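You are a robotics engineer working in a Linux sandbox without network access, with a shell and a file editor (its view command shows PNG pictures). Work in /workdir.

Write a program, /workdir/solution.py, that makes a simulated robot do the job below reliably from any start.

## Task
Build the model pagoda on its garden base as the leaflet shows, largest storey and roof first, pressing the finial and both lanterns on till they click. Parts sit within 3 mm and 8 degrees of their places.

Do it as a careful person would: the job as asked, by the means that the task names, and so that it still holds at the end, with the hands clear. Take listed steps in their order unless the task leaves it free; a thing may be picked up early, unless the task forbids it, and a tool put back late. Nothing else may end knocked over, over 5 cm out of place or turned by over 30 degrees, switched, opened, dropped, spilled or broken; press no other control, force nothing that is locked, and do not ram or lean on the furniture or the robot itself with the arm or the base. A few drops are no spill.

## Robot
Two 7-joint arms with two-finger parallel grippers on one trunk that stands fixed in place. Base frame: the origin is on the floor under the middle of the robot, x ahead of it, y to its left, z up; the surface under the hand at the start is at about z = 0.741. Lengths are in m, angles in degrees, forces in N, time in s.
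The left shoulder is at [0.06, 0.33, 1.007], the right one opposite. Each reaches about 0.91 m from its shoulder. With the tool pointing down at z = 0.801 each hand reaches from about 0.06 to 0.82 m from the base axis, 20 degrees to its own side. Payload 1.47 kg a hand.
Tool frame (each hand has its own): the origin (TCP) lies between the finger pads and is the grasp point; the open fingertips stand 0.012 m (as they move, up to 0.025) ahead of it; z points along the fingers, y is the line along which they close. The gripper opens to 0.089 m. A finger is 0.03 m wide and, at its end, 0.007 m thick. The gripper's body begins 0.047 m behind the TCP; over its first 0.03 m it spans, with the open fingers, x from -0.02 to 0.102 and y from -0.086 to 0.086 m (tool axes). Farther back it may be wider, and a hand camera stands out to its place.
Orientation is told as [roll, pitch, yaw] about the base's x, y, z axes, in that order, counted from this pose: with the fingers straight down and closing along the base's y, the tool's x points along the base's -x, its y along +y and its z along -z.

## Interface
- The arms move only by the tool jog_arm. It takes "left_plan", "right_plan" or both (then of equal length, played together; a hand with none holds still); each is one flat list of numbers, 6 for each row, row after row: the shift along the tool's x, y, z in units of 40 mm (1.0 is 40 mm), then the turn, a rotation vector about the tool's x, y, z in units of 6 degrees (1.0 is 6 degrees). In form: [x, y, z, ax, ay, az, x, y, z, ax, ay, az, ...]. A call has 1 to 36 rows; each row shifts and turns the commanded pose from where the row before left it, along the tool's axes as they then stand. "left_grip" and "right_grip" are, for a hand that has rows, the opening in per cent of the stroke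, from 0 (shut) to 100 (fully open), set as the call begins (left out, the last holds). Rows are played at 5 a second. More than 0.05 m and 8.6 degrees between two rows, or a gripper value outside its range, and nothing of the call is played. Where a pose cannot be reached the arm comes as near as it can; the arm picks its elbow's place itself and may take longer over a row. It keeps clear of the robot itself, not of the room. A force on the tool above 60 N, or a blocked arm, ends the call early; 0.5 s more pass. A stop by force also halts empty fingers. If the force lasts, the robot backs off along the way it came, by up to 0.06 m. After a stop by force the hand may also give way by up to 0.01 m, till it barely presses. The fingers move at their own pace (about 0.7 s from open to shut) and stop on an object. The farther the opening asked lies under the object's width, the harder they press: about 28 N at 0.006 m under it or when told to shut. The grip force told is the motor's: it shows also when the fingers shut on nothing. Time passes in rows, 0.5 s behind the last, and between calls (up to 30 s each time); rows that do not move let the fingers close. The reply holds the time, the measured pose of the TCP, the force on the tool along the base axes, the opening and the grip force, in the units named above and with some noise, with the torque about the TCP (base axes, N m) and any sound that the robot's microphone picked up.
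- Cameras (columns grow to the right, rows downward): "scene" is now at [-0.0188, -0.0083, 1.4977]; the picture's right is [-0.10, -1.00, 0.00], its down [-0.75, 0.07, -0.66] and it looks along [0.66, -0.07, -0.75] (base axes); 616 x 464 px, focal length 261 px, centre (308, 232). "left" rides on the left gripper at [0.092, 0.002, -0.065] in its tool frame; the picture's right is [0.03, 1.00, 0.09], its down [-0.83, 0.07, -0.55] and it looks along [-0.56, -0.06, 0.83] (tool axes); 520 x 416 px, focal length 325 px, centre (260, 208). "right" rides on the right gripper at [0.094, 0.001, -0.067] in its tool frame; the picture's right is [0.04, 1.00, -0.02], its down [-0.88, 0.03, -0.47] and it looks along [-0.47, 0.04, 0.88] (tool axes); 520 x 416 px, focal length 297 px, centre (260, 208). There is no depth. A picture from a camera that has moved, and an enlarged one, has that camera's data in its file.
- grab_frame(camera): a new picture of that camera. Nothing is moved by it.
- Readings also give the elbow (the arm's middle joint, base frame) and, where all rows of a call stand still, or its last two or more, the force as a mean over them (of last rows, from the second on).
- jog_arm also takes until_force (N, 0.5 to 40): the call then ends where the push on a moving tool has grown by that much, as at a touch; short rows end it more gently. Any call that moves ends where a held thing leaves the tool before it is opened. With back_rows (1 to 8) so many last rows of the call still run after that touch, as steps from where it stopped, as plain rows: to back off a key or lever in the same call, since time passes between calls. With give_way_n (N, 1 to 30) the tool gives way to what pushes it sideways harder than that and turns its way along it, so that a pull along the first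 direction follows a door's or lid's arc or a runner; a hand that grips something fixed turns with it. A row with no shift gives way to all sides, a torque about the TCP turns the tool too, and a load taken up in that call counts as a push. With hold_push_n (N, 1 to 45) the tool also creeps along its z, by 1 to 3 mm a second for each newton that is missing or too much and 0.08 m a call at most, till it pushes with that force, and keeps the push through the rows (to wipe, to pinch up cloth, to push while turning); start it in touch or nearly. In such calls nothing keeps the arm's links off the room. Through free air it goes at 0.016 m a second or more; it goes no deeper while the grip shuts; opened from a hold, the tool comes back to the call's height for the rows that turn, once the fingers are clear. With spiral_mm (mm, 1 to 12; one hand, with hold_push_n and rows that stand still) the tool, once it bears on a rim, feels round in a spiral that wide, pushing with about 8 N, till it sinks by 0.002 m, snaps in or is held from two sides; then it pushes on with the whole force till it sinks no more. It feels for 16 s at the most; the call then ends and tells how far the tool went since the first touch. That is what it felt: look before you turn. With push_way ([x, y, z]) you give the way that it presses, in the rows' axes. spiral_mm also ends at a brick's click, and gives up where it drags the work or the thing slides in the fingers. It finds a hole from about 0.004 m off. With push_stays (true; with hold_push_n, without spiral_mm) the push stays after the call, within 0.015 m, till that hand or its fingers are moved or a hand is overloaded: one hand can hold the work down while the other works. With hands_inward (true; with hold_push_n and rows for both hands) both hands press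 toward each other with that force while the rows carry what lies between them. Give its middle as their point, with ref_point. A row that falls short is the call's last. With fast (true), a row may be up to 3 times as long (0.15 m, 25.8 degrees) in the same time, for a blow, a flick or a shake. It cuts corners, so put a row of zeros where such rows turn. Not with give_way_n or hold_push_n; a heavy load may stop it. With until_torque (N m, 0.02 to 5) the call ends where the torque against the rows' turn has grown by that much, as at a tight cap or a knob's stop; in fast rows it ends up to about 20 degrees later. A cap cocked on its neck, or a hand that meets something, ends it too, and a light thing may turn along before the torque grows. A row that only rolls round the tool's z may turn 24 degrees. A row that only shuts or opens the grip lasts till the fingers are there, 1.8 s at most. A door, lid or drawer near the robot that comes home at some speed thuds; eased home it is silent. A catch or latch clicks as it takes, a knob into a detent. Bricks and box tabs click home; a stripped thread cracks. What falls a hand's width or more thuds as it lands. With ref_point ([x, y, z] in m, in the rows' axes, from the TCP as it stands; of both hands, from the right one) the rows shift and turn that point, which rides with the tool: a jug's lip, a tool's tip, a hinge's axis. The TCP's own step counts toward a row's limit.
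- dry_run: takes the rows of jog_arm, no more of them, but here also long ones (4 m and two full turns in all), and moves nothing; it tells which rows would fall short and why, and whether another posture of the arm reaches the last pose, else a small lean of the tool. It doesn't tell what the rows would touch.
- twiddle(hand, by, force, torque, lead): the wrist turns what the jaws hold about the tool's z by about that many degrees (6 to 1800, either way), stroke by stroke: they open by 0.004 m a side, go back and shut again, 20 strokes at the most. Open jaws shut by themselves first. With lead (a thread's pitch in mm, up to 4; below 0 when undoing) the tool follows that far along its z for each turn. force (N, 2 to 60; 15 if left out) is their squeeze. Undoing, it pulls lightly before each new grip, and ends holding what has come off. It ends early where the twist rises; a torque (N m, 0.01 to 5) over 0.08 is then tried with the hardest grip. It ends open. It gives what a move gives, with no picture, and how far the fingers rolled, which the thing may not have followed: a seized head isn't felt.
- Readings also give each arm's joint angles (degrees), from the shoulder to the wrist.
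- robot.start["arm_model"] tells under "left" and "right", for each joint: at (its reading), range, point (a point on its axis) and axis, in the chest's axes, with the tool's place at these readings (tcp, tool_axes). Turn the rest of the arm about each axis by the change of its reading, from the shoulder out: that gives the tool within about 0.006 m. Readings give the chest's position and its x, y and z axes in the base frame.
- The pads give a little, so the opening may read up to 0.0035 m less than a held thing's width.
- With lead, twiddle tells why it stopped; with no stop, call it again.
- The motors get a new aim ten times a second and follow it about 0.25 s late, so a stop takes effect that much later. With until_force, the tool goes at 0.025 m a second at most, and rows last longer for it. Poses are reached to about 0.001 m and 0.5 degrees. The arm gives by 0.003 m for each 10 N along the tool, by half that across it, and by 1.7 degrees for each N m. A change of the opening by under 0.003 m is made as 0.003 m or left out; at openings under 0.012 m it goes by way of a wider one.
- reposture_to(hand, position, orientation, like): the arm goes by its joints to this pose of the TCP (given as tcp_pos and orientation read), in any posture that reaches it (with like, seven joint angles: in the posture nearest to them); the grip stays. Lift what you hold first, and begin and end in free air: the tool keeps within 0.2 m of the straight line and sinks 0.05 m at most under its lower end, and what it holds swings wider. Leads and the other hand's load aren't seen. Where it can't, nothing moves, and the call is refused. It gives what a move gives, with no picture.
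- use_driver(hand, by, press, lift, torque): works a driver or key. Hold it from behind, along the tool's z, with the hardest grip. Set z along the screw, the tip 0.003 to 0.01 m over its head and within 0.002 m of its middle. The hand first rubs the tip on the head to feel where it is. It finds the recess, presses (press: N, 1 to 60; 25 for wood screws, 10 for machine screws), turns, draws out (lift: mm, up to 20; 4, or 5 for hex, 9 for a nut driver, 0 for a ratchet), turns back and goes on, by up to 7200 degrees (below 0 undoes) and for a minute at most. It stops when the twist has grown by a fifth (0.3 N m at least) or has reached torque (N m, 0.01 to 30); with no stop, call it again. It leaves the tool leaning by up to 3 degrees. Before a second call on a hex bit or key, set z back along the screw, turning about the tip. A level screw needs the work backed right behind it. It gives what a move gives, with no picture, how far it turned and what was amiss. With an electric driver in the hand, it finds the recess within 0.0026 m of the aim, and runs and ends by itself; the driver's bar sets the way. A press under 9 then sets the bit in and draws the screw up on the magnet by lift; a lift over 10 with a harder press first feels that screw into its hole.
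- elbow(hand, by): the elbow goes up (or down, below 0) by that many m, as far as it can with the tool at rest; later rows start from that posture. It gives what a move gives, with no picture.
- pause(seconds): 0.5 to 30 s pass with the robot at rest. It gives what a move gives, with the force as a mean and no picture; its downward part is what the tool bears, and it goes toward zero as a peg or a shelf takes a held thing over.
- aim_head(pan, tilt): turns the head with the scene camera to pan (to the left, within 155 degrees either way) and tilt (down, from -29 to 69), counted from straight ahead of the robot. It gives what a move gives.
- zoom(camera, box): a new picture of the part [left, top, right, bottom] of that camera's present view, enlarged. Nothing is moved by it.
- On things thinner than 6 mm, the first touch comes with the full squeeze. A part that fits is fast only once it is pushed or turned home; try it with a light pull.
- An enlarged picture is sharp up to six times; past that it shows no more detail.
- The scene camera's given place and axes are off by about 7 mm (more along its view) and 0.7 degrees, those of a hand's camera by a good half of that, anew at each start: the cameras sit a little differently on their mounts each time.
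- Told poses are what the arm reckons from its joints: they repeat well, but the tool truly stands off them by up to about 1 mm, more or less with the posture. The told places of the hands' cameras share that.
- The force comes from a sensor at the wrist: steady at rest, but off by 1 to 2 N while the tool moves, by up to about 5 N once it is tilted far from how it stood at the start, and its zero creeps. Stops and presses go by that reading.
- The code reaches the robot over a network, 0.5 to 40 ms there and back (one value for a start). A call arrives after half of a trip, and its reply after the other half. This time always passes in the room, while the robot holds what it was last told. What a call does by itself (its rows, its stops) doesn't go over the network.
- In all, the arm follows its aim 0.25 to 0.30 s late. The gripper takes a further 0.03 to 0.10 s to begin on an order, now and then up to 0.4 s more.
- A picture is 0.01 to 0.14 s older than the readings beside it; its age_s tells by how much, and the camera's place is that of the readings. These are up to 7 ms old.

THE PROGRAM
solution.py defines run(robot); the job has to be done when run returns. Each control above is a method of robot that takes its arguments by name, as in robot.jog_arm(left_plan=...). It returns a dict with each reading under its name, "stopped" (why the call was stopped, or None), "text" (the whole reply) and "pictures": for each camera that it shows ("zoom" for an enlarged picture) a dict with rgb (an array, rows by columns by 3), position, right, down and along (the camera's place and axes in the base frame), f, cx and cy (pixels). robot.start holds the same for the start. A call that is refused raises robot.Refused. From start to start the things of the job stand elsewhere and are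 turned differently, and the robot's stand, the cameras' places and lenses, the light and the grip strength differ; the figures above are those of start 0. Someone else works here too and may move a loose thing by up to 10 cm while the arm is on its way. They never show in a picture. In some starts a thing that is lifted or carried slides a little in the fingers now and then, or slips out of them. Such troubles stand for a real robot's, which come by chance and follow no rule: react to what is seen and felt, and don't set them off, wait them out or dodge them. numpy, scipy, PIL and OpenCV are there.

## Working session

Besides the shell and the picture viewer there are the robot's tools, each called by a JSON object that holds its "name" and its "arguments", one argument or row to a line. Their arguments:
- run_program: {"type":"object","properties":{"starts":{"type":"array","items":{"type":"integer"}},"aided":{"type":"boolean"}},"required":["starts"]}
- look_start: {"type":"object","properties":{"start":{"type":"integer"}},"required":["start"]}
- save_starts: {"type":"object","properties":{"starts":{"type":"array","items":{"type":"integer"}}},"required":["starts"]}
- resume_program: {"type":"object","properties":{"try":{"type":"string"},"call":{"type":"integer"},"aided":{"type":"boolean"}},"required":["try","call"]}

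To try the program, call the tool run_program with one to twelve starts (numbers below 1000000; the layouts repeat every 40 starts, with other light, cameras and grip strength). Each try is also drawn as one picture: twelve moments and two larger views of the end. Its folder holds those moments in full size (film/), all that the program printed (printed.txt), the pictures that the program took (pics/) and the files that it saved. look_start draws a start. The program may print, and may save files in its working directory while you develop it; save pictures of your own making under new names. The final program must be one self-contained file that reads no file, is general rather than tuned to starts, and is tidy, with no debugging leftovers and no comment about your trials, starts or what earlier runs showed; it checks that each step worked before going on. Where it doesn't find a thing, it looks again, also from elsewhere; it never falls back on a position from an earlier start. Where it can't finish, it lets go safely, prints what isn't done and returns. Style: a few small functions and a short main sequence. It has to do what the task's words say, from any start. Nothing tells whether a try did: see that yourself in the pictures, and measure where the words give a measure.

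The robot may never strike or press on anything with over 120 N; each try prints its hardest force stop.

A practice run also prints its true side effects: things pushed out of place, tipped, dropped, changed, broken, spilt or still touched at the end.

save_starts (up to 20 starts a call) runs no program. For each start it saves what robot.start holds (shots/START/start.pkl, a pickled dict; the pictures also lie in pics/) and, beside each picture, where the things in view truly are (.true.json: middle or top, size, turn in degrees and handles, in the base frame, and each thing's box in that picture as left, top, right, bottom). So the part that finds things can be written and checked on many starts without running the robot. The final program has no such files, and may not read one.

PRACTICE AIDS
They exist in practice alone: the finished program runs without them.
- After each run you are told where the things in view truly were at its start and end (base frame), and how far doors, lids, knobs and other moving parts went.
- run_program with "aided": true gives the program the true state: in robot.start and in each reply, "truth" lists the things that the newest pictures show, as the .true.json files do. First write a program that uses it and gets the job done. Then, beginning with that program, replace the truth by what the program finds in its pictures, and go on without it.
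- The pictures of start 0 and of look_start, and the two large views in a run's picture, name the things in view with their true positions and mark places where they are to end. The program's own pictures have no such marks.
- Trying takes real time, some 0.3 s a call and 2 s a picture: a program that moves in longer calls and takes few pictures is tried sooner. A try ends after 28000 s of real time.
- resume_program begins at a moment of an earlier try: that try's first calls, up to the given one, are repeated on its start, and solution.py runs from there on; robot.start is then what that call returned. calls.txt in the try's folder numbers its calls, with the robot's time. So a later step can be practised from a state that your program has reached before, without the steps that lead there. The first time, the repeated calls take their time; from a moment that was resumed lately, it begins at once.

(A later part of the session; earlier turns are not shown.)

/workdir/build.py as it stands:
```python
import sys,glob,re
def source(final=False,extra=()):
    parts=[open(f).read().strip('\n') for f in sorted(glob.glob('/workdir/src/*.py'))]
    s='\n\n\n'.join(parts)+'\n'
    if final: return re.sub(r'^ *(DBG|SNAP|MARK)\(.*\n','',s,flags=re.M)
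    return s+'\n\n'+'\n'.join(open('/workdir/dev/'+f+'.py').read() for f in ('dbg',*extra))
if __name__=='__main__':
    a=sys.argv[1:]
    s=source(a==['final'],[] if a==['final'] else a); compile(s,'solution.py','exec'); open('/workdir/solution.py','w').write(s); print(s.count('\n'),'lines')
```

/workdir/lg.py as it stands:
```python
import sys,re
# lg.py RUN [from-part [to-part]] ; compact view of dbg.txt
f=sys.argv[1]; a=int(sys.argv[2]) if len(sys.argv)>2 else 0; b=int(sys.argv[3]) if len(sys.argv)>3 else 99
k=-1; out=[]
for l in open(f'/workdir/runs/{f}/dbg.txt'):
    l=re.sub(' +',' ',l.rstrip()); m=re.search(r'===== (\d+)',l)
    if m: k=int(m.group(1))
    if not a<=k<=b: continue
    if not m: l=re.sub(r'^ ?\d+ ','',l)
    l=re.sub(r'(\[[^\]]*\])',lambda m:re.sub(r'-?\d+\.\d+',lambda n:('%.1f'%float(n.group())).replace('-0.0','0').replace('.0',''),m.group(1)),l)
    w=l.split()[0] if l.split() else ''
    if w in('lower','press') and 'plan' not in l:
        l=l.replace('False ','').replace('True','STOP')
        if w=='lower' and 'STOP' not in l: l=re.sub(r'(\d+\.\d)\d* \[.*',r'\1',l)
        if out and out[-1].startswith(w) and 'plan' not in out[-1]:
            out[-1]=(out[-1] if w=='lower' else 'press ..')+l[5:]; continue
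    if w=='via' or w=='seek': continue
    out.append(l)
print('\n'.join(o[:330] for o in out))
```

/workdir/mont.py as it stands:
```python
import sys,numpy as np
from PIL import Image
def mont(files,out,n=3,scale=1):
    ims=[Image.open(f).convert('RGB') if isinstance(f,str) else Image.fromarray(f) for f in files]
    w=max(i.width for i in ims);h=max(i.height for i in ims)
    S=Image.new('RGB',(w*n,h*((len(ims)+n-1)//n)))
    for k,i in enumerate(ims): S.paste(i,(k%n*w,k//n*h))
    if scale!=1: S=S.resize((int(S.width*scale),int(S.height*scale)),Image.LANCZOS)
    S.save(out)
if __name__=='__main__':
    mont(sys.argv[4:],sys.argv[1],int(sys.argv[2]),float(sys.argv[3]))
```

```bash
cd /workdir && cat src/j_act.py && cat src/g_survey.py
```

```text
# ---------------------------------------------------------------- taking, fitting and letting go

TOUCH, FIRM = 3, 46       # N


def opening(rig, part, tool, width):
    """How wide the fingers have room to open round a part."""
    gaps = np.array([2, 2.5, 3.5, 5, 7]) * MM
    costs = crowding(np.array([tool] * len(gaps)), width, gaps, rig.obstacles([part])) + MM / gaps
    return width + 2 * gaps[costs.argmin()]


def empty(move):
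    return move.arm.width < max(move.width - 5.5 * MM, 1.5 * MM)


def holds(move):
    return -3.5 * MM < move.arm.width - move.width < 1.5 * MM


def check_grip(move):
    if not holds(move):
        raise Trouble(f"the fingers do not hold the {move.part.name} as they should")


def approach(rig, move, width):
    """Brings the opened fingers down round the part, after a last look with the hand's own camera."""
    arm, part = move.arm, move.part
    arm.other.retire()
    arm.grip(width)
    rise = part.points()[:, 2].max() - (part.pose @ move.tool)[2, 3] + 2 * HOVER
    arm.travel(backed_off(part.pose @ move.tool, rise))
    whole, (focus, radius) = arm.camera.whole(), part.handle()
    views = [arm.camera.close_up(whole, focus, radius + 8 * MM)]
    score = settle(rig, part, views, (1.5, 1.5, 1, 0.1, 0.1, 0.3))
    DBG('  hover', score, part.pose, arm.pose)
    SNAP('hover', views, [part], rig)
    if score < ABSENT and share_in_view(rig, part, whole) > 0.6:
        raise Trouble(f"the {part.name} is no longer where it was")
    tool = part.pose @ move.tool
    arm.follow([backed_off(tool, height) for height in np.r_[rise - 5 * MM:0:-2.5 * MM, 0]], until_force=TOUCH)
    DBG('  down', untwist(inverse(tool) @ arm.pose) * 1000)
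    if apart(arm.pose, tool)[0] > 1.8 * MM:
        arm.slide(backed_off(arm.pose, rise), 5 * MM)
        raise Trouble(f"the fingers met something on their way to the {part.name}")


def take(rig, move):
    """Grips the part and lifts it."""
    arm, part = move.arm, move.part
    approach(rig, move, opening(rig, part, part.pose @ move.tool, move.width))
    arm.grip(max(0, move.width - 7 * MM))
    arm.load, arm.hold = part, inverse(arm.pose) @ part.pose
    if move.place.support is rig.mat and 2 * MM < move.width - arm.width < 6 * MM:
        move.width = arm.width
        arm.grip(move.width - 7 * MM)
    DBG('  gripped', move.width * 1000, arm.width * 1000, arm.reading("grasp_force"), arm.reading("contact_force"))
    check_grip(move)
    arm.slide(shift(z=max(2 * HOVER, depth_in_place(move))) @ arm.pose, 5 * MM, until_force=4 * TOUCH)
    check_grip(move)


def hand_over(move):
    """Holds the part out to the other hand, and lets go if that gets hold of it."""
    part, onward = move.part, move.onward
    move.arm.travel(tool_at(move, 0))
    check_grip(move)
    tool, away = part.pose @ onward.tool, part.pose[:3, 2] * PARTING
    onward.arm.grip(onward.width + 14 * MM)
    onward.arm.travel(frame(away) @ tool)
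    onward.arm.slide(tool, 3 * MM, until_force=TOUCH)
    onward.arm.grip(onward.width - 7 * MM)
    DBG('  taken over', untwist(inverse(tool) @ onward.arm.pose) * 1000, onward.width * 1000, onward.arm.width * 1000, onward.arm.reading("contact_force"), move.arm.width * 1000)
    if holds(onward):
        onward.arm.load, onward.arm.hold, move.arm.load = part, inverse(onward.arm.pose) @ part.pose, None
    spare, away = (move, -away) if onward.arm.load else (onward, away)
    spare.arm.grip(spare.width + 10 * MM)
    spare.arm.slide(frame(away) @ spare.arm.pose, 5 * MM)
    with contextlib.suppress(Trouble):
        spare.arm.retire()
    if spare is onward:
        raise Trouble(f"the {spare.arm.hand} hand did not get hold of the {part.name}")


def tool_at(move, height):
    """The tool's pose with the held part so far above its place."""
    return move.place.pose(height) @ inverse(move.arm.hold)


def height_of(move):
    return move.part.pose[2, 3] - move.place.pose()[2, 3]


def above_place(move):
    return np.linalg.norm((move.part.pose - move.place.pose())[:2, 3]) < HOVER


def depth_in_place(move):
    """How far the part has to rise to be well clear of its place."""
    return above_place(move) * max(0, move.place.entry + HOVER - height_of(move))


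def meeting(move):
    """Points round the mouth of a place and on the end of the part that goes to it."""
    part, mouth = move.part, move.place.pose(move.place.entry)
    end = part.mesh.points[part.mesh.points[:, 2] < 45 * MM]
    return np.r_[apply(shift(z=-8 * MM) @ mouth, end), apply(shift(z=max(0, height_of(move) - move.place.entry)) @ mouth, end)]


def look_on(move, points, eyes):
    """Takes the free hand to where its camera sees the points across these eyes' lines of sight, if it can."""
    arm, place = move.arm, move.place
    sweep = np.concatenate([shift(z=rise) @ arm.boxes() for rise in np.linspace(-height_of(move), HOVER, 4)])
    with contextlib.suppress(Trouble):
        vantage(arm.other, points, [move.part, place.support, place.guide], points.mean(0) - eyes, sweep)


def glance(arms, focus, radius):
    """A close-up and a whole view from each of these hands' cameras."""
    wholes = [arm.camera.whole() for arm in arms]
    return [(arm.camera.close_up(whole, focus, radius), whole) for arm, whole in zip(arms, wholes)]


def watch(rig, move, points):
    """Looks at the part with the hands' cameras, and trues its pose against what it is to sit on."""
    arm, part, place = move.arm, move.part, move.place
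    focus, radius = (points.min(0) + points.max(0)) / 2, np.ptp(points, axis=0).max() / 2 + 15 * MM
    pairs = glance([arm.other] * arm.other.faces(focus), focus, radius)
    if part.long and arm.load:
        look_on(move, points, [arm.eye, arm.other.eye])
        pairs += glance([arm.other], focus, radius)
    else:
        pairs += glance([arm], focus, radius)
    views = [view for pair in pairs for view in pair[:1 + part.long]]
    pivot, spreads = (arm.pose, (2, 0.5, 2, 1.5, 4, 1.5)) if arm.load else (frame(part.centre()), (1.5, 1.5, 2, 3, 3, 3))
    before = part.pose
    score = track(rig, part, views, pivot, spreads)
    near = [thing for thing in (rig.base, *rig.built) if np.linalg.norm(thing.centre() - focus) < radius + thing.radius]
    pin_in_sight = arm.load and height_of(move) > place.entry + 15 * MM
    freedoms = [(thing, thing.pose, (0.1, 0.1, 0.3, 0.1, 0.1, 0.1) if thing.long and pin_in_sight else (0.001,) * 6)
                for thing in near] + [(part, pivot, spreads)]
    views = fit(freedoms, views, rig.things)
    if part.shape.period == ROUND:
        part.pose = part.pose @ turn("z", -bearing((inverse(before) @ part.pose)[:3, 0]))
    if arm.load:
        arm.hold = inverse(arm.pose) @ part.pose
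    DBG('  watch', score, 'off', untwist(inverse(place.pose(place.entry if arm.load else 0)) @ part.pose) * np.repeat([1000, 57.3], 3), 'moved', untwist(inverse(pivot) @ part.pose @ inverse(before) @ pivot) * np.repeat([1000, 57.3], 3), 'support', [certainty(thing, views, rig.things) for thing in near], 'tip' if place.guide else '', place.guide.top() * 1000 if place.guide else '')
    SNAP('watch', views, [f[0] for f in freedoms], rig)
    return score


def line_up(rig, move):
    """Brings the held part just over the mouth of its place, by sight."""
    arm, place = move.arm, move.place
    for _ in range(4):
        check_grip(move)
        if watch(rig, move, meeting(move)) < ABSENT:
            raise Trouble(f"the {move.part.name} is not to be seen between the fingers")
        if np.all(np.less(apart(arm.aim @ arm.hold, place.pose(place.entry + place.gap)), (1.5 * MM, 1.5))):
            return
        if place.gap < HOVER:
            arm.slide(tool_at(move, place.entry + 17 * MM), 5 * MM, until_force=TOUCH)
        arm.slide(tool_at(move, place.entry + place.gap), 3 * MM, until_force=TOUCH)


def lower(move, ring):
    """Lowers the held part into its place, slowly at the mouth and at the end; where it catches, tries a hair aside,
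    at spots round the first, second or third ring."""
    arm, place = move.arm, move.place
    hair = (0.5 * ring + 0.7 * move.part.long) * MM
    for aside in [shift()] + [frame(turn("z", degrees)[:3, 0] * hair) for degrees in range(0, 360, 120 // ring)]:
        heights = [height_of(move)]
        while heights[-1] > place.drop:
            midway = place.drop + 6 * MM < heights[-1] < place.entry - 12 * MM
            heights.append(max(place.drop, heights[-1] - (3 if midway else 1) * MM))
        stopped = arm.follow([aside @ tool_at(move, height) for height in heights], until_force=1.3 * TOUCH)
        DBG('  lower', bool(stopped), untwist(inverse(place.pose(height_of(move))) @ move.part.pose)[:2] * 1000, height_of(move) * 1000, arm.reading("contact_force"))
        check_grip(move)
        if height_of(move) < place.drop + 1.3 * MM:
            return True
        arm.slide(shift(z=3 * MM) @ arm.pose)
    return False


def put(rig, move):
    """Carries the held part to its place and sets it in."""
    arm, part, place = move.arm, move.part, move.place
    arm.travel(tool_at(move, place.entry + HOVER))
    check_grip(move)
    if place.support is rig.mat:
        return arm.slide(tool_at(move, place.drop), 2 * MM, until_force=TOUCH)
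    look_on(move, meeting(move), [arm.eye])
    for ring in (1, 2, 3):
        line_up(rig, move)
        if lower(move, ring):
            return
        arm.slide(shift(z=place.entry + place.gap + 3 * MM - height_of(move)) @ arm.pose, 5 * MM)
    raise Trouble(f"the {part.name} does not go in")


def let_go(rig, move):
    """Opens the fingers and draws them up and away."""
    arm, part = move.arm, move.part
    arm.load = None
    arm.grip(opening(rig, part, arm.pose, max(move.width, arm.width)))
    arm.slide(backed_off(arm.pose, part.points()[:, 2].max() - arm.pose[2, 3] + 1.5 * HOVER), 6 * MM)


def bear_down(rig, arm):
    """Pushes straight down, harder and harder, till there is a click or the push is firm; then eases off.
    The arm is springy: it is steered back as it drifts aside, and the last part of a firm push comes in one stroke,
    since the robot lets up soon after its tool lags far behind the aim."""
    straight, rest, pushed, stopped = arm.pose[:3, 3], arm.reading("contact_force"), np.zeros(3), None
    while not (rig.clicked or stopped):
        drift, force = straight - arm.pose[:3, 3], arm.reading("contact_force") - rest
        DBG('  press', drift * 1000, force)
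        if drift[2] > 10 * MM or force[2] > FIRM - 2 or pushed[2] < -45 * MM:
            break
        step = np.r_[0.8 * (drift + 0.25 * MM * force)[:2], -2 * MM]
        if pushed[2] < -35 * MM:
            step = pushed * (FIRM / max(force[2], 25) - 1)
        stopped = arm.slide(frame(step) @ arm.aim, 40 * MM)
        pushed += step
    if not stopped:
        arm.slide(frame(arm.pose[:3, 3] - straight - pushed + UP * 2 * MM) @ arm.aim, 4 * MM)


def press(rig, part):
    """Presses on a part's point till it clicks. Fingers that have shut over the point stay shut, so as not to drag it."""
    move, seen = plan_press(rig, part), part.pose
    approach(rig, move, move.width)
    arm, part.pose = move.arm, seen
    bear_down(rig, arm)
    DBG('  eased', arm.reading("contact_force"), arm.width * 1000)
    if arm.width > 3 * MM:
        arm.grip(move.width + 8 * MM)
    arm.slide(shift(z=1.3 * HOVER) @ arm.pose, 4 * MM)
    if not rig.clicked:
        raise Trouble(f"the {part.name} does not click")


def nudge(rig, move):
    """Shoves a part gently with the shut fingers."""
    arm, part = move.arm, move.part
    DBG('nudge', part.name, move.cost, part.pose @ move.tool, move.push * 1000)
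    approach(rig, move, 0)
    start = arm.pose[:3, 3]
    arm.slide(frame(move.push) @ arm.aim, 2.5 * MM, until_force=2.5 * TOUCH)
    DBG('  nudged', (arm.pose[:3, 3] - start) * 1000, arm.reading("contact_force"))
    part.pose = frame(arm.pose[:3, 3] - start - unit(move.push) * 3 * MM) @ part.pose
    arm.slide(frame(-unit(move.push) * 2 * MM) @ arm.pose)
    arm.slide(shift(z=2.5 * HOVER) @ arm.pose, 4 * MM)


def seated(part, place):
    """Whether the part sits in its place; one with a guide would be far off if it had missed its hole or pin."""
    off = inverse(place.pose()) @ part.pose
    turned = part.shape.period != ROUND and abs(wrap(bearing(off[:3, 0]), part.shape.period)) > 5
    miss = apply(off, part.middle) - part.middle
    miss[2] -= np.clip(miss[2], 0, place.drop * place.clicks)
    leeway = (5, 5, 5 if part.long else 2.2) if place.guide else 2.2
    return np.linalg.norm(miss / leeway) < MM and angle(off[:3, 2], UP) < 3 and not turned


def put_back(rig, move, origin):
    """Sets what the fingers still hold down where it came from; a part that has left them has to be found anew."""
    arm, part, tool = move.arm, move.part, origin @ move.tool
    if not empty(move) and apart(arm.pose, tool)[0] > 2 * HOVER:
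        arm.slide(shift(z=depth_in_place(move)) @ arm.pose, 5 * MM)
        with contextlib.suppress(Trouble):
            arm.travel(shift(z=2 * HOVER) @ tool)
            if part.long:
                lower(replace(move, place=Place(rig.holder, inverse(rig.holder.pose) @ origin, HOVER, drop=HOVER / 2)), 3)
    if not empty(move):
        arm.slide(shift(z=tool[2, 3] - arm.pose[2, 3]) @ arm.pose, 2 * MM, until_force=TOUCH)
    fallen = empty(move)
    let_go(rig, move)
    if fallen and above_place(move):
        part.pose = move.place.pose()
    elif fallen:
        part.pose = shift(z=rig.mat.pose[2, 3] - part.points()[:, 2].min()) @ part.pose
        rig.forget(part)


def straighten_tower(rig):
    """Notes that the pillar has drawn the storeys and roofs into line over the plinth."""
    for part in rig.built:
        if part.shape.seat:
            part.pose = frame((rig.base.pose - part.pose)[:3, 3] * (1, 1, 0)) @ part.pose


def carry_out(rig, move):
    """Makes a move, and looks how the part then lies."""
    DBG('move', move.part.name, move.arm.hand, move.cost, 'tool', move.tool, 'to', move.place.pose())
    origin = move.part.pose
    try:
        take(rig, move)
        if move.onward:
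            hand_over(move)
            move, origin = move.onward, move.onward.place.pose()
        put(rig, move)
    except Trouble:
        DBG('mishap', __import__('sys').exc_info()[1], move.arm.width * 1000, move.part.pose)
        if move.arm.load:
            put_back(rig, move, origin)
        raise
    let_go(rig, move)
    move.part.pose = shift(z=-height_of(move)) @ move.part.pose
    if move.part.long:
        move.part.pose = move.place.pose()
        straighten_tower(rig)
    focus, radius = move.part.handle()
    if move.place.support is not rig.mat and watch(rig, move, focus + np.array([[-0.8], [0.8]]) * radius) < ABSENT:
        raise Trouble(f"the {move.part.name} did not stay where it was put")
    if (pin := move.place.guide) and pin.long and seated(move.part, move.place):
        pin.pose = frame((move.part.top() - pin.top()) * (1, 1, 0)) @ pin.pose
# ---------------------------------------------------------------- finding the parts

ABSENT, FAINT, SURE = 0.2, 0.26, 0.42      # scores of a match


def on_mat(mat, points, margin=5 * MM):
    return (np.abs(apply(inverse(mat.pose), points))[..., :2] < mat.mesh.high[:2] - margin).all(-1)


def step_under(base, points):
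    """How high the garden base's ground or plinth stands under each point."""
    within = [(np.abs(apply(np.linalg.inv(base.pose @ step), points))[:, :2] < 1).all(1) for step in base.boxes[:2]]
    return (np.transpose(within) * 2 * base.boxes[:2, 2, 3]).max(1, keepdims=True)


def under(rig, thing):
    return np.r_[thing.centre()[:2], rig.mat.pose[2, 3]]


def hint(rig, part, views, tried):
    """The spot over which the part's colour stands out most, leaving out what is known or was tried."""
    total, seen, step = 0, 0, 2 * MM
    for view in map(copy.copy, views):
        view.rgb = view.rgb.copy()
        for thing in rig.standing():
            cv2.fillConvexPoly(view.rgb, cv2.convexHull(np.int32(view.project(thing.points()).clip(-9999, 9999))), 0)
        rgb, points = plan_view(view, rig.base.pose @ shift(z=4 * MM), (-0.205, 0.1), (-0.64, 0.64), step)
        shown, tints = rgb.any(2), hues(view, rgb)[..., :2]
        desk = np.median(np.r_[tints[5:22][shown[5:22]], [(0.25, -0.27)]], 0)
        unlike_desk = 1 - np.exp(-((tints - desk) ** 2).sum(2) / 0.2 ** 2)
        total, seen = total + likeness(view, rgb, [part.shape.colour])[..., 0] * unlike_desk * shown, seen + shown
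    spread = 0.3 * min(part.radius, 0.05) / step
    near, along = (cv2.GaussianBlur(total / (seen + 0.5), (0, 0), k * spread, sigmaY=spread) for k in (1, 5))
    contrast = (near - 0.9 * along) * (1.2 + on_mat(rig.mat, points, -5 * MM))
    for spot in tried:
        contrast[np.linalg.norm((points - spot)[..., :2], axis=2) < 0.8 * part.radius] = 0
    return points.reshape(-1, 3)[contrast.argmax()] - UP * 4 * MM


def resting(part, spot, yaw, rest):
    """The pose of a part that rests with its centre over a spot."""
    pose = turn("z", yaw) @ rest @ frame(-part.middle)
    return frame(spot - UP * apply(pose, part.mesh.points)[:, 2].min()) @ pose


def unlike_yaws(part, rest, step):
    """Turns about the vertical, in such steps, at each of which a resting part looks different."""
    return np.arange(0, 360 if rest[2, 2] < 1 else 1 if part.shape.period == ROUND else part.shape.period, step)


def settle(rig, part, views, spreads=(3, 3, 3, 6, 6, 6), without=(), pivot=None):
    """Fits a part to the views and tells how well they bear it out."""
    others = [thing for thing in rig.things if thing not in without]
    pivot = frame(part.centre()) if pivot is None else pivot
    return certainty(part, fit([(part, pivot, spreads)], views, others), others)


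def guess(rig, part, views, spot, without=()):
    """The score and the pose at which the views best show a part resting near a spot."""
    size = min(part.radius / 22, 3 * MM)
    others, flat = [thing for thing in rig.things if thing not in without], ball(0.85 * part.radius, size)
    offsets = np.concatenate([flat + UP * step_under(rig.base, spot + flat)]
                             + [flat[~on_mat(rig.mat, spot + flat)] - UP * drop * MM for drop in (3.5, 7)])
    rough, fine = [], []
    for rest in part.shape.rests:
        for _, yaws in itertools.groupby(unlike_yaws(part, rest, 200 * size / part.radius), lambda yaw: yaw // 90):
            rough.append(match(part, views, [resting(part, spot, yaw, rest) for yaw in yaws], offsets, size, others))
    for rival in (part.at(pose) for score, pose in rough if score > 0.8 * max(rough, key=first)[0]):
        spreads = (3, 3, 0.5, 0.2, 0.2, 6) if on_mat(rig.mat, rival.centre()) else (3, 3, 2, 5, 5, 6)
        fine.append((settle(rig, rival, views, spreads, without), rival.pose))
    return max(fine, key=first)


def guess_askew(rig, part, views, pose, without=()):
    """The score and the pose at which the views best show a part lying at any slant and height near a pose."""
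    found, others = part.at(pose), [thing for thing in rig.things if thing not in without]
    for sway, size in ((15, part.radius / 16), (6, part.radius / 30)):
        poses = [about(found, twist(np.radians([0, 0, 0, *turns]))) for turns in ball(2.3 * sway, sway, 2 * sway)]
        offsets = ball(0.6 * sway * size, size, 0.6 * sway * size)
        found.pose = match(found, views, poses, offsets, min(size, 4 * MM), others)[1]
    return 0.9 * settle(rig, found, views, without=without), found.pose


def guess_upright_pillar(rig, part, views):
    """The score and the pose at which the views best show both edges of the pillar's shaft, standing up."""
    feet = rig.holder.pose[:3, 3] + ball(0.14, 1.5 * MM)
    points, total, count = feet[:, None] + np.linspace(40, 190, 10)[:, None] * UP * part.mm, 0, 4
    for view in views:
        table = cv2.dilate(edge_strengths(view.tones), np.ones((3, 3)))
        run = view.project(points + UP * MM) - view.project(points)
        way = np.round(np.arctan2(run[..., 0], -run[..., 1]) / np.pi * WAYS).astype(int) % WAYS
        aside = unit(np.cross(UP, points - view.pose[:3, 3])) * part.mesh.high[0]
        pixels = np.round(view.project([points + aside, points - aside])).astype(int)
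        inside, (u, v) = view.inside(pixels).all(0), np.moveaxis(pixels.clip(0, view.size - 1), -1, 0)
        total, count = total + (np.sqrt(table[v, u, way].prod(0)) * inside).sum(1), count + inside.sum(1)
    foot = feet[(total / count).argmax()]
    found = part.at(frame(foot - UP * 7 * MM * (not on_mat(rig.mat, foot, 0))))
    return settle(rig, found, views, (2, 2, 1, 0.5, 0.5, 1)), found.pose


def weighed(rig, part, score, pose):
    """A find; it counts less far from the mat, on the garden base, within another thing's room,
    or where a close look has shown no such part."""
    centre, core = apply(pose, part.middle), 0.2 * min(part.radius, 0.07) / MM
    taken = np.concatenate([thing.pose @ thing.boxes for thing in (rig.desk, rig.leaflet, *rig.built)])
    clashes = clearances((frame(centre) @ box(core, core, 1))[None, None], taken).min() < 0
    doubted = any(old.shape.colour == part.shape.colour and old.radius == part.radius
                  and np.linalg.norm(old.centre() - centre) < 25 * MM for old in rig.doubted)
    likely = on_mat(rig.mat, centre, -0.07) and not step_under(rig.base, [centre]).any()
    return score * (1 if likely else 0.8) * (0.7 if clashes else 1) * (0.75 if doubted else 1), pose, part


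def allot(finds, known):
    """Gives each part its likeliest pose, without putting two things in one place; tells the scores."""
    scores = {}
    for score, pose, part in sorted(finds, key=first, reverse=True):
        if part not in scores:
            part.pose = None
            if score > FAINT and all(np.linalg.norm(apply(pose, part.middle) - other.centre())
                                     > 0.35 * (part.radius + other.radius) for other in (*scores, *known)):
                part.pose, scores[part] = pose, score
    return list(scores.values())


def search(rig, parts, views, thorough):
    """Looks for these parts in the views, colour by colour: where they were last and where the colour shows;
    a thorough search also looks all over the garden base, and for parts that lie askew."""
    known = [part for part in rig.parts if part.pose is not None]
    on_base = [apply(rig.base.pose, np.array([x, y, 0]) * MM) for x in range(-92, 60, 24) for y in range(-60, 61, 24)]
    for colour, long in (("slate", 0), ("orange", 0), ("stone", 0), ("gold", 1), ("gold", 0)):
        wanted, tried = [part for part in parts if (part.shape.colour, part.long) == (colour, long)], []
        finds = [weighed(rig, part, *guess_upright_pillar(rig, part, views)) for part in wanted if long]
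        last = [rig.last_seen[part] for part in wanted if part in rig.last_seen]

        def unsure():
            return sum(score > (FAINT if long else SURE) for score in allot(finds, known)) < len(wanted)

        DBG('  pillar', *finds[0][:2]) if finds else 0
        for spot in [under(rig, old) for old in last] + [None] * (len(wanted) + 6) + on_base * (thorough and not long):
            if unsure():
                tried.append(hint(rig, wanted[-1], views, tried) if spot is None else spot)
                finds += [weighed(rig, part, *guess(rig, part, views, tried[-1], wanted)) for part in wanted]
                DBG('  seek', tried[-1] * 1000, *[(f[2].name, f[1]) for f in [max(finds[-len(wanted):], key=first)]], [f[0] for f in finds[-len(wanted):]])
        for _, pose, part in sorted((find for find in finds if find[0] < SURE), key=first, reverse=True)[:6 * thorough]:
            if unsure():
                finds.append(weighed(rig, part, *guess_askew(rig, part, views, pose, wanted)))
                DBG('  askew', part.name, *finds[-1][:2])
        allot(finds, known)


def overview(arm, spots):
    """Views from high above spots of this arm's half of the mat."""
    mat, views = arm.rig.mat, []
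    arm.other.retire()
    for x, y in spots:
        spot = apply(mat.pose, (x, y * arm.side, 0))
        poses = [arm.looking_at(spot, attitude(bearing(mat.pose[:3, 0]), tilt), distance, -5)
                 for distance in (0.38, 0.42, 0.46, 0.5) for tilt in (40, 50)]
        for pose in arm.within_reach(poses)[:1]:
            arm.travel(pose)
            arm.grip(OPEN)
            views.append(arm.camera.doubled())
    return views


def survey(rig, needed):
    """Looks for the needed part and for newly missing ones, and again from elsewhere while any stays missing."""
    views = []
    for spots in (((0, 0.17), (0, 0.37)), ((-0.08, 0.07), (-0.07, 0.28)), ((0.04, 0.24), (0.02, 0.5))):
        if missing := [part for part in rig.parts if part.pose is None and (part is needed or part not in rig.unfound)]:
            again = bool(views)
            views += [view for arm in rig.arms for view in overview(arm, spots)]
            search(rig, missing, views, again)
            SNAP('survey', views[-4:], rig.parts, rig)
            DBG('survey', [part.name for part in missing], 'missing', [part.name for part in missing if part.pose is None])
    rig.unfound = [part for part in rig.parts if part.pose is None]
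    if needed.pose is None:
        raise Trouble(f"the {needed.name} is not to be found")
```

```bash
cd /workdir && python3 lg.py 045_start58 | tail -60 | cut -c1-200; ls runs/045_start58 | head -40; cat dev/lib.py; cat mk.py
```

```text
 731 ===== 0 left lantern call 125 t 153.400
inspect left lantern 0.553 <696.2 -106.8 744.7 y37.0 t0.1>
plan left lantern 0.414 [0.4 0.4] [0.4 0.4]
move left lantern right 0.414 tool <-2.5 1.5 44.9 y-30.0 t170.0> to <558.0 137.4 758.6 y64.5 t0.0>
hover 0.477 <696.8 -106.6 745.0 y37.0 t0.1> <693.5 -106.5 833.4 y6.9 t170.1>
down [0.6 -0.9 0.9 -2.8 -0.2 1.9]
~~ 144 jog_arm heart pillar [-2. 0. 0.] 1
gripped 20.732 20.400 24.0000 [0 -0.1 0.3]
watch 0.399 off [0.5 1.2 22.3 -0.1 -0.5 -0.2] moved [-1.2 -0.9 2.5 0.1 0.3 0] support [0.5]
watch 0.363 off [0 0.1 5.3 0.1 0.1 -0.2] moved [0 -0.1 0.1 -0.1 0.1 0] support [0.5]
lower [-0.1 -0.2] 1.7
watch 0.422 off [-0.2 -0.2 1.5 0.1 -0.2 -0.2] moved [0 -0.1 1.5 0.2 -0.1 0] support [0.5]
press plan 0 [345 0 0] 0.003
hover 0.358 <557.9 137.0 760.1 y64.3 t0.2> <558.5 136.9 848.5 y-15.0 t180.0>
down [0 0.3 -0.1 0.2 -0.1 0.2]
press .. [-0.6 0.5 7.7] [-0.4 -0.3 14.2]
!! 185 jog_arm [[heard snap]] None
~~ 185 jog_arm stone lantern [ 0. 0. -2.] 1
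eased [-0.7 -0.3 0.5] 4.800
 861 ===== 1 right lantern call 188 t 261.100
inspect right lantern 0.466 <744.4 -278.7 752.7 y-82.5 t85.9>
plan right lantern inf [inf inf] [0.4 0.4]
trial 4.904 room 0.399 38.935
trial inf room -0.198 38.780
trial 2.447 room 3.587 [-35 36]
trial 2.619 room 3.484 [-30.9 36]
trial inf room -18.012 [-22.3 18]
rescue [5 inf 2.5]
nudge right lantern 2.447 <751.6 -247.3 770.8 y-148.7 t137.9> [2.8 -35.9 0]
tight route 0.500
hover 0.275 <744.5 -278.4 753.2 y-82.5 t85.9> <745.6 -240.7 812.0 y-148.7 t137.8>
down [0 -0.2 -0.3 1.5 2.4 -1.9]
nudged [4.7 -34.9 2.8] [0.2 2.7 4.2]
TROUBLE the right camera cannot get a view of the right lantern
TROUBLE the right camera cannot get a view of the right lantern
TROUBLE the right camera cannot get a view of the right lantern
TROUBLE the right camera cannot get a view of the right lantern
TROUBLE the right camera cannot get a view of the right lantern
TROUBLE the right camera cannot get a view of the right lantern
TROUBLE the right camera cannot get a view of the right lantern
ENDED the right camera cannot get a view of the right lantern
VERDICT [1 0.6 -0.9 0 0] worst [0 0 0 0 0] unseen [1 2 3 4 6 8 10 12 14 15 16]
done 355.200 calls 214 built 1
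calls.txt
dbg.txt
endtruth.pkl
film
film.png
moves.txt
pics
printed.txt
s001_survey_finial.jpg
s001_survey_finial.pkl
s002_inspect_leftlantern.jpg
s002_inspect_leftlantern.pkl
s003_hover_leftlantern.jpg
s003_hover_leftlantern.pkl
s004_watch_leftlantern.jpg
s004_watch_leftlantern.pkl
s005_watch_leftlantern.jpg
s005_watch_leftlantern.pkl
s006_watch_leftlantern.jpg
s006_watch_leftlantern.pkl
s007_hover_leftlantern.jpg
s007_hover_leftlantern.pkl
s008_inspect_rightlantern.jpg
s008_inspect_rightlantern.pkl
s009_hover_rightlantern.jpg
s009_hover_rightlantern.pkl
solution.py
state00.pkl
state01.pkl
state_end.pkl
state_first.pkl
import sys,json,pickle,glob,time
sys.path.insert(0,'/workdir')
from mont import mont
from build import source
open('/tmp/lib_src.py','w').write(source())
exec(compile(source(),'/tmp/lib_src.py','exec'))
np.set_printoptions(precision=3,suppress=True,linewidth=170)
def picture(f):
    d=json.load(open(f.replace('.png','.json'))); d['rgb']=cv2.imread(f)[...,::-1].copy(); return d
def pview(f,corr=np.eye(4),white=150.):
    p=picture(f); return View(p['rgb'],camera_pose(p)@corr,p['f'],np.array([p['cx'],p['cy']])-.5,np.ones(3)*white,np.zeros((0,4,3)))
def draw(view,things,k=1,others=(),col=(0,255,255),count=1200,img=None):
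    img=cv2.resize(view.rgb,None,fx=k,fy=k,interpolation=cv2.INTER_CUBIC if k>=1 else cv2.INTER_AREA) if img is None else img
    for t in things:
        if t.pose is None: continue
        p,_=outline(view,t,covers_of(view,t,others),count)
        for u,v in (view.project(apply(t.pose,p))+.5)*k-.5: img[int(round(v)),int(round(u))]=col
    return img
class Fake:
    class Refused(Exception): pass
    def __init__(s,n): s.start=pickle.load(open(f'/workdir/shots/{n%40}/start.pkl','rb'))
def set_arm(arm,pose,width=None):
    q,ok=arm.kinematics.solve([pose]); R=arm.rig.readings; h=arm.hand
    R[h+'_tcp_pos']=pose[:3,3]; R[h+'_orientation']=Rotation.from_matrix((pose@turn('y',180))[:3,:3]).as_euler('xyz',degrees=True); R[h+'_joint angles']=q[0]
    if width is not None: R[h+'_width']=width
def snap(f):
    f=glob.glob('/workdir/runs/'+f+'*.pkl')[0]; D=pickle.load(open(f,'rb')); return RESTORE(None,D['state']),[UNPACK(v) for v in D['views']]
def six(T): return untwist(T)*np.repeat([1000,57.3],3)
import sys,pickle
from build import source
upto=int(sys.argv[1]) if len(sys.argv)>1 else 99
res=[pickle.dumps(d.get('state',d)) for f in sys.argv[2:] for d in [pickle.load(open(f,'rb'))]]
import os
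s=source(False,['m_main']+os.environ.get('X','').split())+'\nUPTO=%d\nRESUME=%r\n'%(upto,res); compile(s,'s','exec'); open('/workdir/solution.py','w').write(s)
for f,r in zip(sys.argv[2:],res): print(f,'call',pickle.loads(r)['calls'])
```

```bash
cd /workdir && cat dev/m_main.py && cat src/d_kinematics.py && cat src/a_geometry.py
```

```text
_call=Rig.call
def _counted(self,control,**a):
    _N[1]+=1
    q0=self.readings.get(a.get('hand','')+'_joint angles')
    r=_call(self,control,**a)
    if control=='reposture_to':
        if not _MOVES: _MOVES.append(open('moves.txt','w'))
        print(_N[1],a['hand'],repr([q0,np.round(a['like'],1).tolist(),r[a['hand']+'_joint angles'],r[a['hand']+'_contact_force']]),r['text'][:0],file=_MOVES[0],flush=True)
    s=[(k,r[k]) for k in r if 'sound' in k or 'heard' in k]
    if s or (r.get('stopped') and 'as much as' not in r['stopped']): DBG('   !!',_N[1],control,s,r.get('stopped'))
    moved=[]; T=r.get('truth') or []
    for t in (T['things'] if isinstance(T,dict) and 'things' in T else T):
        p=np.array(t['centre'],float)*1000; L=_TRUE.setdefault(t['name'],[])
        if any(a.load is not None and np.linalg.norm(a.load.centre()*1000-p)<25 for a in self.arms):
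            L[:]=[q for q in L if np.linalg.norm(q-p)>20]; continue
        k=min(range(len(L)),key=lambda k:np.linalg.norm(L[k]-p),default=None)
        if k is None or np.linalg.norm(L[k]-p)>20: L.append(p)
        elif np.abs(L[k]-p).max()>1.5: moved.append('%s %s'%(t['name'],np.round(p-L[k]))); L[k]=p
    if moved: DBG('   ~~',_N[1],control,*moved[:4],len(moved))
    return r
_TRUE={}; _MOVES=[]
Rig.call=_counted
class _Stop(Exception): pass
_mount=mount
def mount(rig,part,mishaps):
    k=rig.parts.index(part)
    if not mishaps: SAVE('state%02d'%k,STATE(rig)); DBG('=====',k,part.name,'call',_N[1],'t',rig.readings['t'])
    if k>=UPTO: raise _Stop
    return _mount(rig,part,mishaps)
def VERDICT(rig):
    T=rig.call('grab_frame',camera='scene').get('truth') or []; SAVE('endtruth',T)
    poses=[p.pose for p in rig.parts]; out={}
    for p,pl in places(rig).items():
        p.pose=replace(pl,guide=None).pose(); key=p.name.replace('left ','').replace('right ','').rstrip(' 12345')
        for t in T:
            if key in t['name'] and np.linalg.norm(t['centre']-p.centre())<0.015:
                out[rig.parts.index(p)]=np.r_[(t['centre']-p.centre())*1000,t.get('tilt',0),0 if p.shape.period==ROUND else wrap(t['yaw']-bearing(rig.base.pose[:3,0]),90)]
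    for p,q in zip(rig.parts,poses): p.pose=q
    if out:
        A=np.array(list(out.values())); d=np.median(A,0)*(1,1,1,0,1); A-=d
        DBG('VERDICT',d,'worst',np.abs(A).max(0),'unseen',[k for k in range(17) if k not in out and k not in (5,7,9,11,13)])
def run(robot):
    import traceback
    _OUT[0]=open('dbg.txt','w'); SNAPPING[0]=True; rig=None
    try:
        if RESUME and robot.start.get('t',1)>0: rig=RESTORE(robot,min(map(_pickle.loads,RESUME),key=lambda S:sum(np.abs(np.subtract(S['readings'][k],robot.start[k])).sum() for k in ('left_joint angles','right_joint angles','t') if k in robot.start)))
        else: rig=Rig(robot); twice_if_needed(get_ready,rig); twice_if_needed(survey,rig,rig.parts[0]); SAVE('state_first',STATE(rig)); clear_site(rig)
        build(rig)
    except _Stop: pass
    except Exception: DBG(traceback.format_exc()[-900:] if not isinstance(__import__('sys').exc_info()[1],Trouble) else 'ENDED %s'%__import__('sys').exc_info()[1])
    for arm in rig.arms:
        with contextlib.suppress(Trouble): arm.retire()
    try: SAVE('state_end',STATE(rig)); VERDICT(rig)
    except Exception: DBG(traceback.format_exc()[-500:])
    rig.call('aim_head',pan=150,tilt=0); DBG('done',rig.readings['t'],'calls',_N[1],'built',len(rig.built))
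# ---------------------------------------------------------------- arm kinematics

def attitude(heading, tilt=0.0):
    """Tool axes with the camera's side toward the heading and the fingers leaning that way from straight down."""
    return turn("z", heading) @ turn("y", -tilt) @ turn("x", 180)


class Kinematics:
    """Forward and inverse kinematics of one arm, for many postures at a time (degrees)."""

    def __init__(self, model, chest):
        self.axes = unit(np.array(model["axis"]) @ chest[:3, :3].T)
        self.points = apply(chest, model["point"])
        self.tool = chest @ frame(model["tcp"], Rotation.from_matrix(np.array(model["tool_axes"]).T).as_matrix())
        self.points, self.axes, self.tool = (v[0] for v in self.chain(-np.array([model["at"]])))
        self.sense = np.sign(self.axes[0, 2])
        self.low = np.maximum(np.array(model["range"])[:, 0] + 6, [-110, -70, -75, 32, -100, -86, -180])
        self.high = np.minimum(np.array(model["range"])[:, 1] - 6, [110, 110, 75, 168, 100, 125, 180])

    def chain(self, joints):
        """Places and axes of the joints, and the tool's pose."""
        pose, points, axes = np.tile(np.eye(4), (len(joints), 1, 1)), [], []
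        for axis, point, angles in zip(self.axes, self.points, np.radians(joints).T):
            points.append(pose[:, :3, :3] @ point + pose[:, :3, 3])
            axes.append(pose[:, :3, :3] @ axis)
            step = np.tile(np.eye(4), (len(joints), 1, 1))
            step[:, :3, :3] = Rotation.from_rotvec(angles[:, None] * axis).as_matrix()
            step[:, :3, 3] = point - step[:, :3, :3] @ point
            pose = pose @ step
        return np.stack(points, 1), np.stack(axes, 1), pose @ self.tool

    def easy_posture(self, poses):
        """A posture with the elbow up and the wrist untwisted that roughly suits each pose."""
        reach = poses[:, :3, 3] - 0.25 * poses[:, :3, 2] - self.points[0]
        outward = np.degrees(np.arctan2(reach[:, 1], reach[:, 0]))
        heading = np.degrees(np.arctan2(poses[:, 0, 1], -poses[:, 1, 1]))
        lean = np.degrees(np.arctan2((poses[:, :2, 2] * unit(reach[:, :2])).sum(1), -poses[:, 2, 2]))
        joints = np.tile([0.0, 25, 0, 90, 0, 65, 0], (len(poses), 1))
        joints[:, 0], joints[:, 6] = self.sense * outward, self.sense * wrap(outward - heading)
        joints[:, 5] -= lean
        return joints

    def solve(self, poses, seeds=None):
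        """Postures that reach the poses, and whether each does."""
        poses = np.array(poses)
        wished = self.easy_posture(poses) if seeds is None else np.array(np.broadcast_to(seeds, (len(poses), 7)))
        joints, stiffness = np.clip(wished, self.low, self.high), np.array([0.5, 0, 1, 0, 0.6, 0, 0])
        for pull in [3e-3] * 10 + [3e-4] * 6 + [0] * 8:
            points, axes, tool = self.chain(joints)
            turns = Rotation.from_matrix(poses[:, :3, :3] @ tool[:, :3, :3].transpose(0, 2, 1)).as_rotvec()
            miss = np.c_[poses[:, :3, 3] - tool[:, :3, 3], 0.3 * turns]
            jacobian = np.concatenate([np.cross(axes, tool[:, None, :3, 3] - points), 0.3 * axes], 2)
            excess = (joints - np.clip(joints, self.low + 14, self.high - 14)) * np.eye(7)[6]
            springs = pull * (stiffness + 1 / 3 + 30 * (excess != 0)) + 2e-5
            normal = jacobian @ jacobian.transpose(0, 2, 1) + springs[..., None] * np.eye(7)
            drive = jacobian @ miss[..., None] + pull * np.radians(stiffness * (wished - joints) - 30 * excess)[..., None]
            step = np.degrees(np.linalg.solve(normal, drive)[..., 0])
            joints = np.clip(joints + step / np.maximum(1, np.abs(step).max(1, keepdims=True) / 25),
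                             self.low, self.high)
        return joints, np.linalg.norm(miss, axis=1) < 0.5 * MM

    def link_boxes(self, joints):
        """Boxes round the upper arm, the elbow and the forearm, and the tool's pose."""
        points, axes, tool = self.chain(joints)
        axes, boxes = axes * np.sign(self.axes.sum(1))[:, None], []
        for at, along, hinge, size in ((2, 2, 3, box(65, 80, (-330, 0))), (3, 4, 3, box((-130, 65), 105, 70)),
                                       (5, 4, 5, box(50, 70, (-342, 45)))):
            pose = np.tile(np.eye(4), (len(tool), 1, 1))
            pose[:, :3] = np.stack([np.cross(axes[:, hinge], axes[:, along]), axes[:, hinge], axes[:, along],
                                    points[:, at]], 2)
            boxes.append(pose @ size)
        return np.stack(boxes, 1), tool

    def room(self, joints):
        """How far each joint is from its limits; the elbow's last degrees hardly add to the reach."""
        return np.minimum(joints - self.low - (0, 0, 0, 9, 0, 0, 0), self.high - joints)

    def strain(self, joints):
        """How awkward postures are: near a joint's limit, or with the wrist twisted."""
        return 0.6 * np.exp(-self.room(joints) / 8).sum(1) + (joints[:, 4] / 130) ** 2 + (joints[:, 6] / 230) ** 2


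def fingertips(width):
    """How far the fingertips stand ahead of the TCP at this opening."""
    return np.sqrt(0.055 ** 2 - (width / 2 - 0.009) ** 2) - 0.03004


@functools.cache
def hand_boxes(width):
    """The fingers, gripper, camera and wrist in the tool frame."""
    y, tip = width / 2 / MM, fingertips(width) / MM
    finger = [(15.5, y, y + 7.2, tip - 41, tip), (8.5, y + 7, y + 13.5, tip - 41, tip - 6),
              (15, y + 1, y + 19, tip - 54, tip - 39), (12, y + 13, y + 34, -48, tip - 48),
              (13, y + 28, min(88, y + 50), -75, tip - 57)]
    body = [box(24, 54, (-75, -45)), box(33, 55, (-115, -72)), box(46, 52, (-295, -112)),
            box((-62, -30), 24, (-124, -79)), box((72, 115), 19, (-104, -61)), box((30, 80), 9, (-132, -86))]
    return np.array([box(x, (side * a, side * b), (c, d)) for x, a, b, c, d in finger for side in (-1, 1)] + body)
import contextlib
import copy
import functools
import heapq
import itertools
from dataclasses import dataclass, replace

import cv2
import numpy as np
from scipy.spatial.transform import Rotation

MM = 0.001
UP = np.array([0.0, 0.0, 1.0])
HANDS = ("left", "right")
OPEN = 0.089


class Trouble(Exception):
    """A step did not work."""


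# ---------------------------------------------------------------- poses (4 x 4 matrices)

def first(items):
    return items[0]


def unit(v):
    v = np.asarray(v, float)
    return v / np.maximum(np.linalg.norm(v, axis=-1, keepdims=True), 1e-12)


def frame(position=(0, 0, 0), axes=np.eye(3)):
    pose = np.eye(4)
    pose[:3, :3], pose[:3, 3] = axes, position
    return pose


def shift(x=0.0, y=0.0, z=0.0):
    return frame((x, y, z))


def turn(axis, degrees):
    i, j = {"x": (1, 2), "y": (2, 0), "z": (0, 1)}[axis]
    pose, angle = np.eye(4), np.radians(degrees)
    pose[i, i] = pose[j, j] = np.cos(angle)
    pose[j, i], pose[i, j] = np.sin(angle), -np.sin(angle)
    return pose


def twist(v):
    """The pose given by a shift and a rotation vector."""
    return frame(v[:3], Rotation.from_rotvec(v[3:6]).as_matrix())


def untwist(pose):
    return np.r_[pose[:3, 3], Rotation.from_matrix(pose[:3, :3]).as_rotvec()]


def inverse(pose):
    return frame(-pose[:3, :3].T @ pose[:3, 3], pose[:3, :3].T)


def apply(pose, points):
    return np.asarray(points, float) @ pose[:3, :3].T + pose[:3, 3]


def blend(a, b, share):
    return a @ twist(untwist(inverse(a) @ b) * share)


def apart(a, b):
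    """Distance and angle between two poses."""
    v = untwist(inverse(a) @ b)
    return np.linalg.norm(v[:3]), np.degrees(np.linalg.norm(v[3:]))


def angle(a, b):
    return np.degrees(np.arccos(np.clip(unit(a) @ unit(b), -1, 1)))


def bearing(v):
    return np.degrees(np.arctan2(v[1], v[0]))


def level(pose):
    return frame(pose[:3, 3]) @ turn("z", bearing(pose[:3, 0]))


def wrap(degrees, period=360.0):
    return (degrees + period / 2) % period - period / 2


# ---------------------------------------------------------------- meshes for seeing, boxes for keeping clear

class Mesh:
    """Coloured quadrilaterals with the edges between them; 'plain' faces only hide things."""

    def __init__(self, pieces, mm):
        points, faces, self.colours, lined = [], [], [], []
        for piece_points, piece_faces, colours, plain in pieces:
            faces += [[i + len(points) for i in face] for face in piece_faces]
            points += list(piece_points)
            self.colours += colours
            lined += [not plain] * len(piece_faces)
        self.points, self.faces = np.array(points, float) * mm, np.array(faces)
        self.colours = np.array(self.colours)
        corners = self.points[self.faces]
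        self.normals = unit(np.cross(corners[:, 2] - corners[:, 0], corners[:, 3] - corners[:, 1]))
        shared = {}
        for k in np.flatnonzero(lined):
            for i, j in zip(faces[k], np.roll(faces[k], 1)):
                if np.abs(self.points[i] - self.points[j]).max() > 1e-7:
                    shared.setdefault((min(i, j), max(i, j)), []).append(k)
        self.edges = np.array(list(shared)).reshape(-1, 2).astype(int)
        self.sides = np.array([(k[0], k[-1]) for k in shared.values()]).reshape(-1, 2).astype(int)
        a, b = self.sides.T
        self.border = a == b
        self.sharp = ((self.normals[a] * self.normals[b]).sum(1) < 0.8) | (self.colours[a] != self.colours[b])
        self.low, self.high = self.points.min(0), self.points.max(0)


def lathe(profile, colours, sides=4, at=(0, 0), stretch=0.0):
    """Sweeps (radius, height) pairs round a square or a circle, which may be stretched along x."""
    phase = (np.arange(sides) + 0.5) * 2 * np.pi / sides
    ring = np.c_[np.cos(phase), np.sin(phase)] * (2 ** 0.5 if sides == 4 else 1.002)
    points = [(at[0] + r * x + stretch * np.sign(x), at[1] + r * y, z) for r, z in profile for x, y in ring]
    faces = [[k * sides + i, k * sides + (i + 1) % sides, (k + 1) * sides + (i + 1) % sides, (k + 1) * sides + i]
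             for k in range(len(profile) - 1) for i in range(sides)]
    return points, faces, list(np.repeat(np.broadcast_to(colours, len(profile) - 1), sides)), False


def patch(corners, colour, plain=False):
    return corners, [[0, 1, 2, 3]], [colour], plain


def box(x, y, z):
    """A box between these limits (mm; one number means either way), as the map from a cube."""
    limits = np.array([(-v, v) if np.isscalar(v) else sorted(v) for v in (x, y, z)]) * MM
    return frame(limits.mean(1), np.diag(np.ptp(limits, axis=1) / 2))


def box_faces(boxes):
    points, faces = lathe([(1, -1), (1, 1)], "any")[:2]
    cube = np.array(points)[faces + [[3, 2, 1, 0], [4, 5, 6, 7]]]
    return np.concatenate([apply(one, cube) for one in boxes])


def clearances(moving, fixed, most=20 * MM):
    """For each set of moving boxes and each fixed box, the gap between them (below 0: they overlap)."""
    if len(moving) > 200:
        return np.concatenate([clearances(half, fixed, most) for half in np.array_split(moving, 2)])
    offsets = moving[:, :, None, :3, 3] - fixed[:, :3, 3]
    spans = np.abs(moving[..., :3, :3]).sum(-1)[:, :, None] + np.abs(fixed[:, :3, :3]).sum(-1)
    k, a, b = np.nonzero((np.abs(offsets) - spans < most).all(-1))
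    edges = np.concatenate([moving[k, a, :3, :3], fixed[b, :3, :3]], 2)
    ways = unit(edges.transpose(0, 2, 1))
    ways = np.concatenate([ways, unit(np.cross(ways[:, :3, None], ways[:, None, 3:]).reshape(-1, 9, 3) + 1e-9)], 1)
    gaps = np.abs(ways @ offsets[k, a, b, :, None])[..., 0] - np.abs(ways @ edges).sum(2)
    result = np.full((len(moving), len(fixed)), most)
    np.minimum.at(result, (k, b), gaps.max(1))
    return result
```

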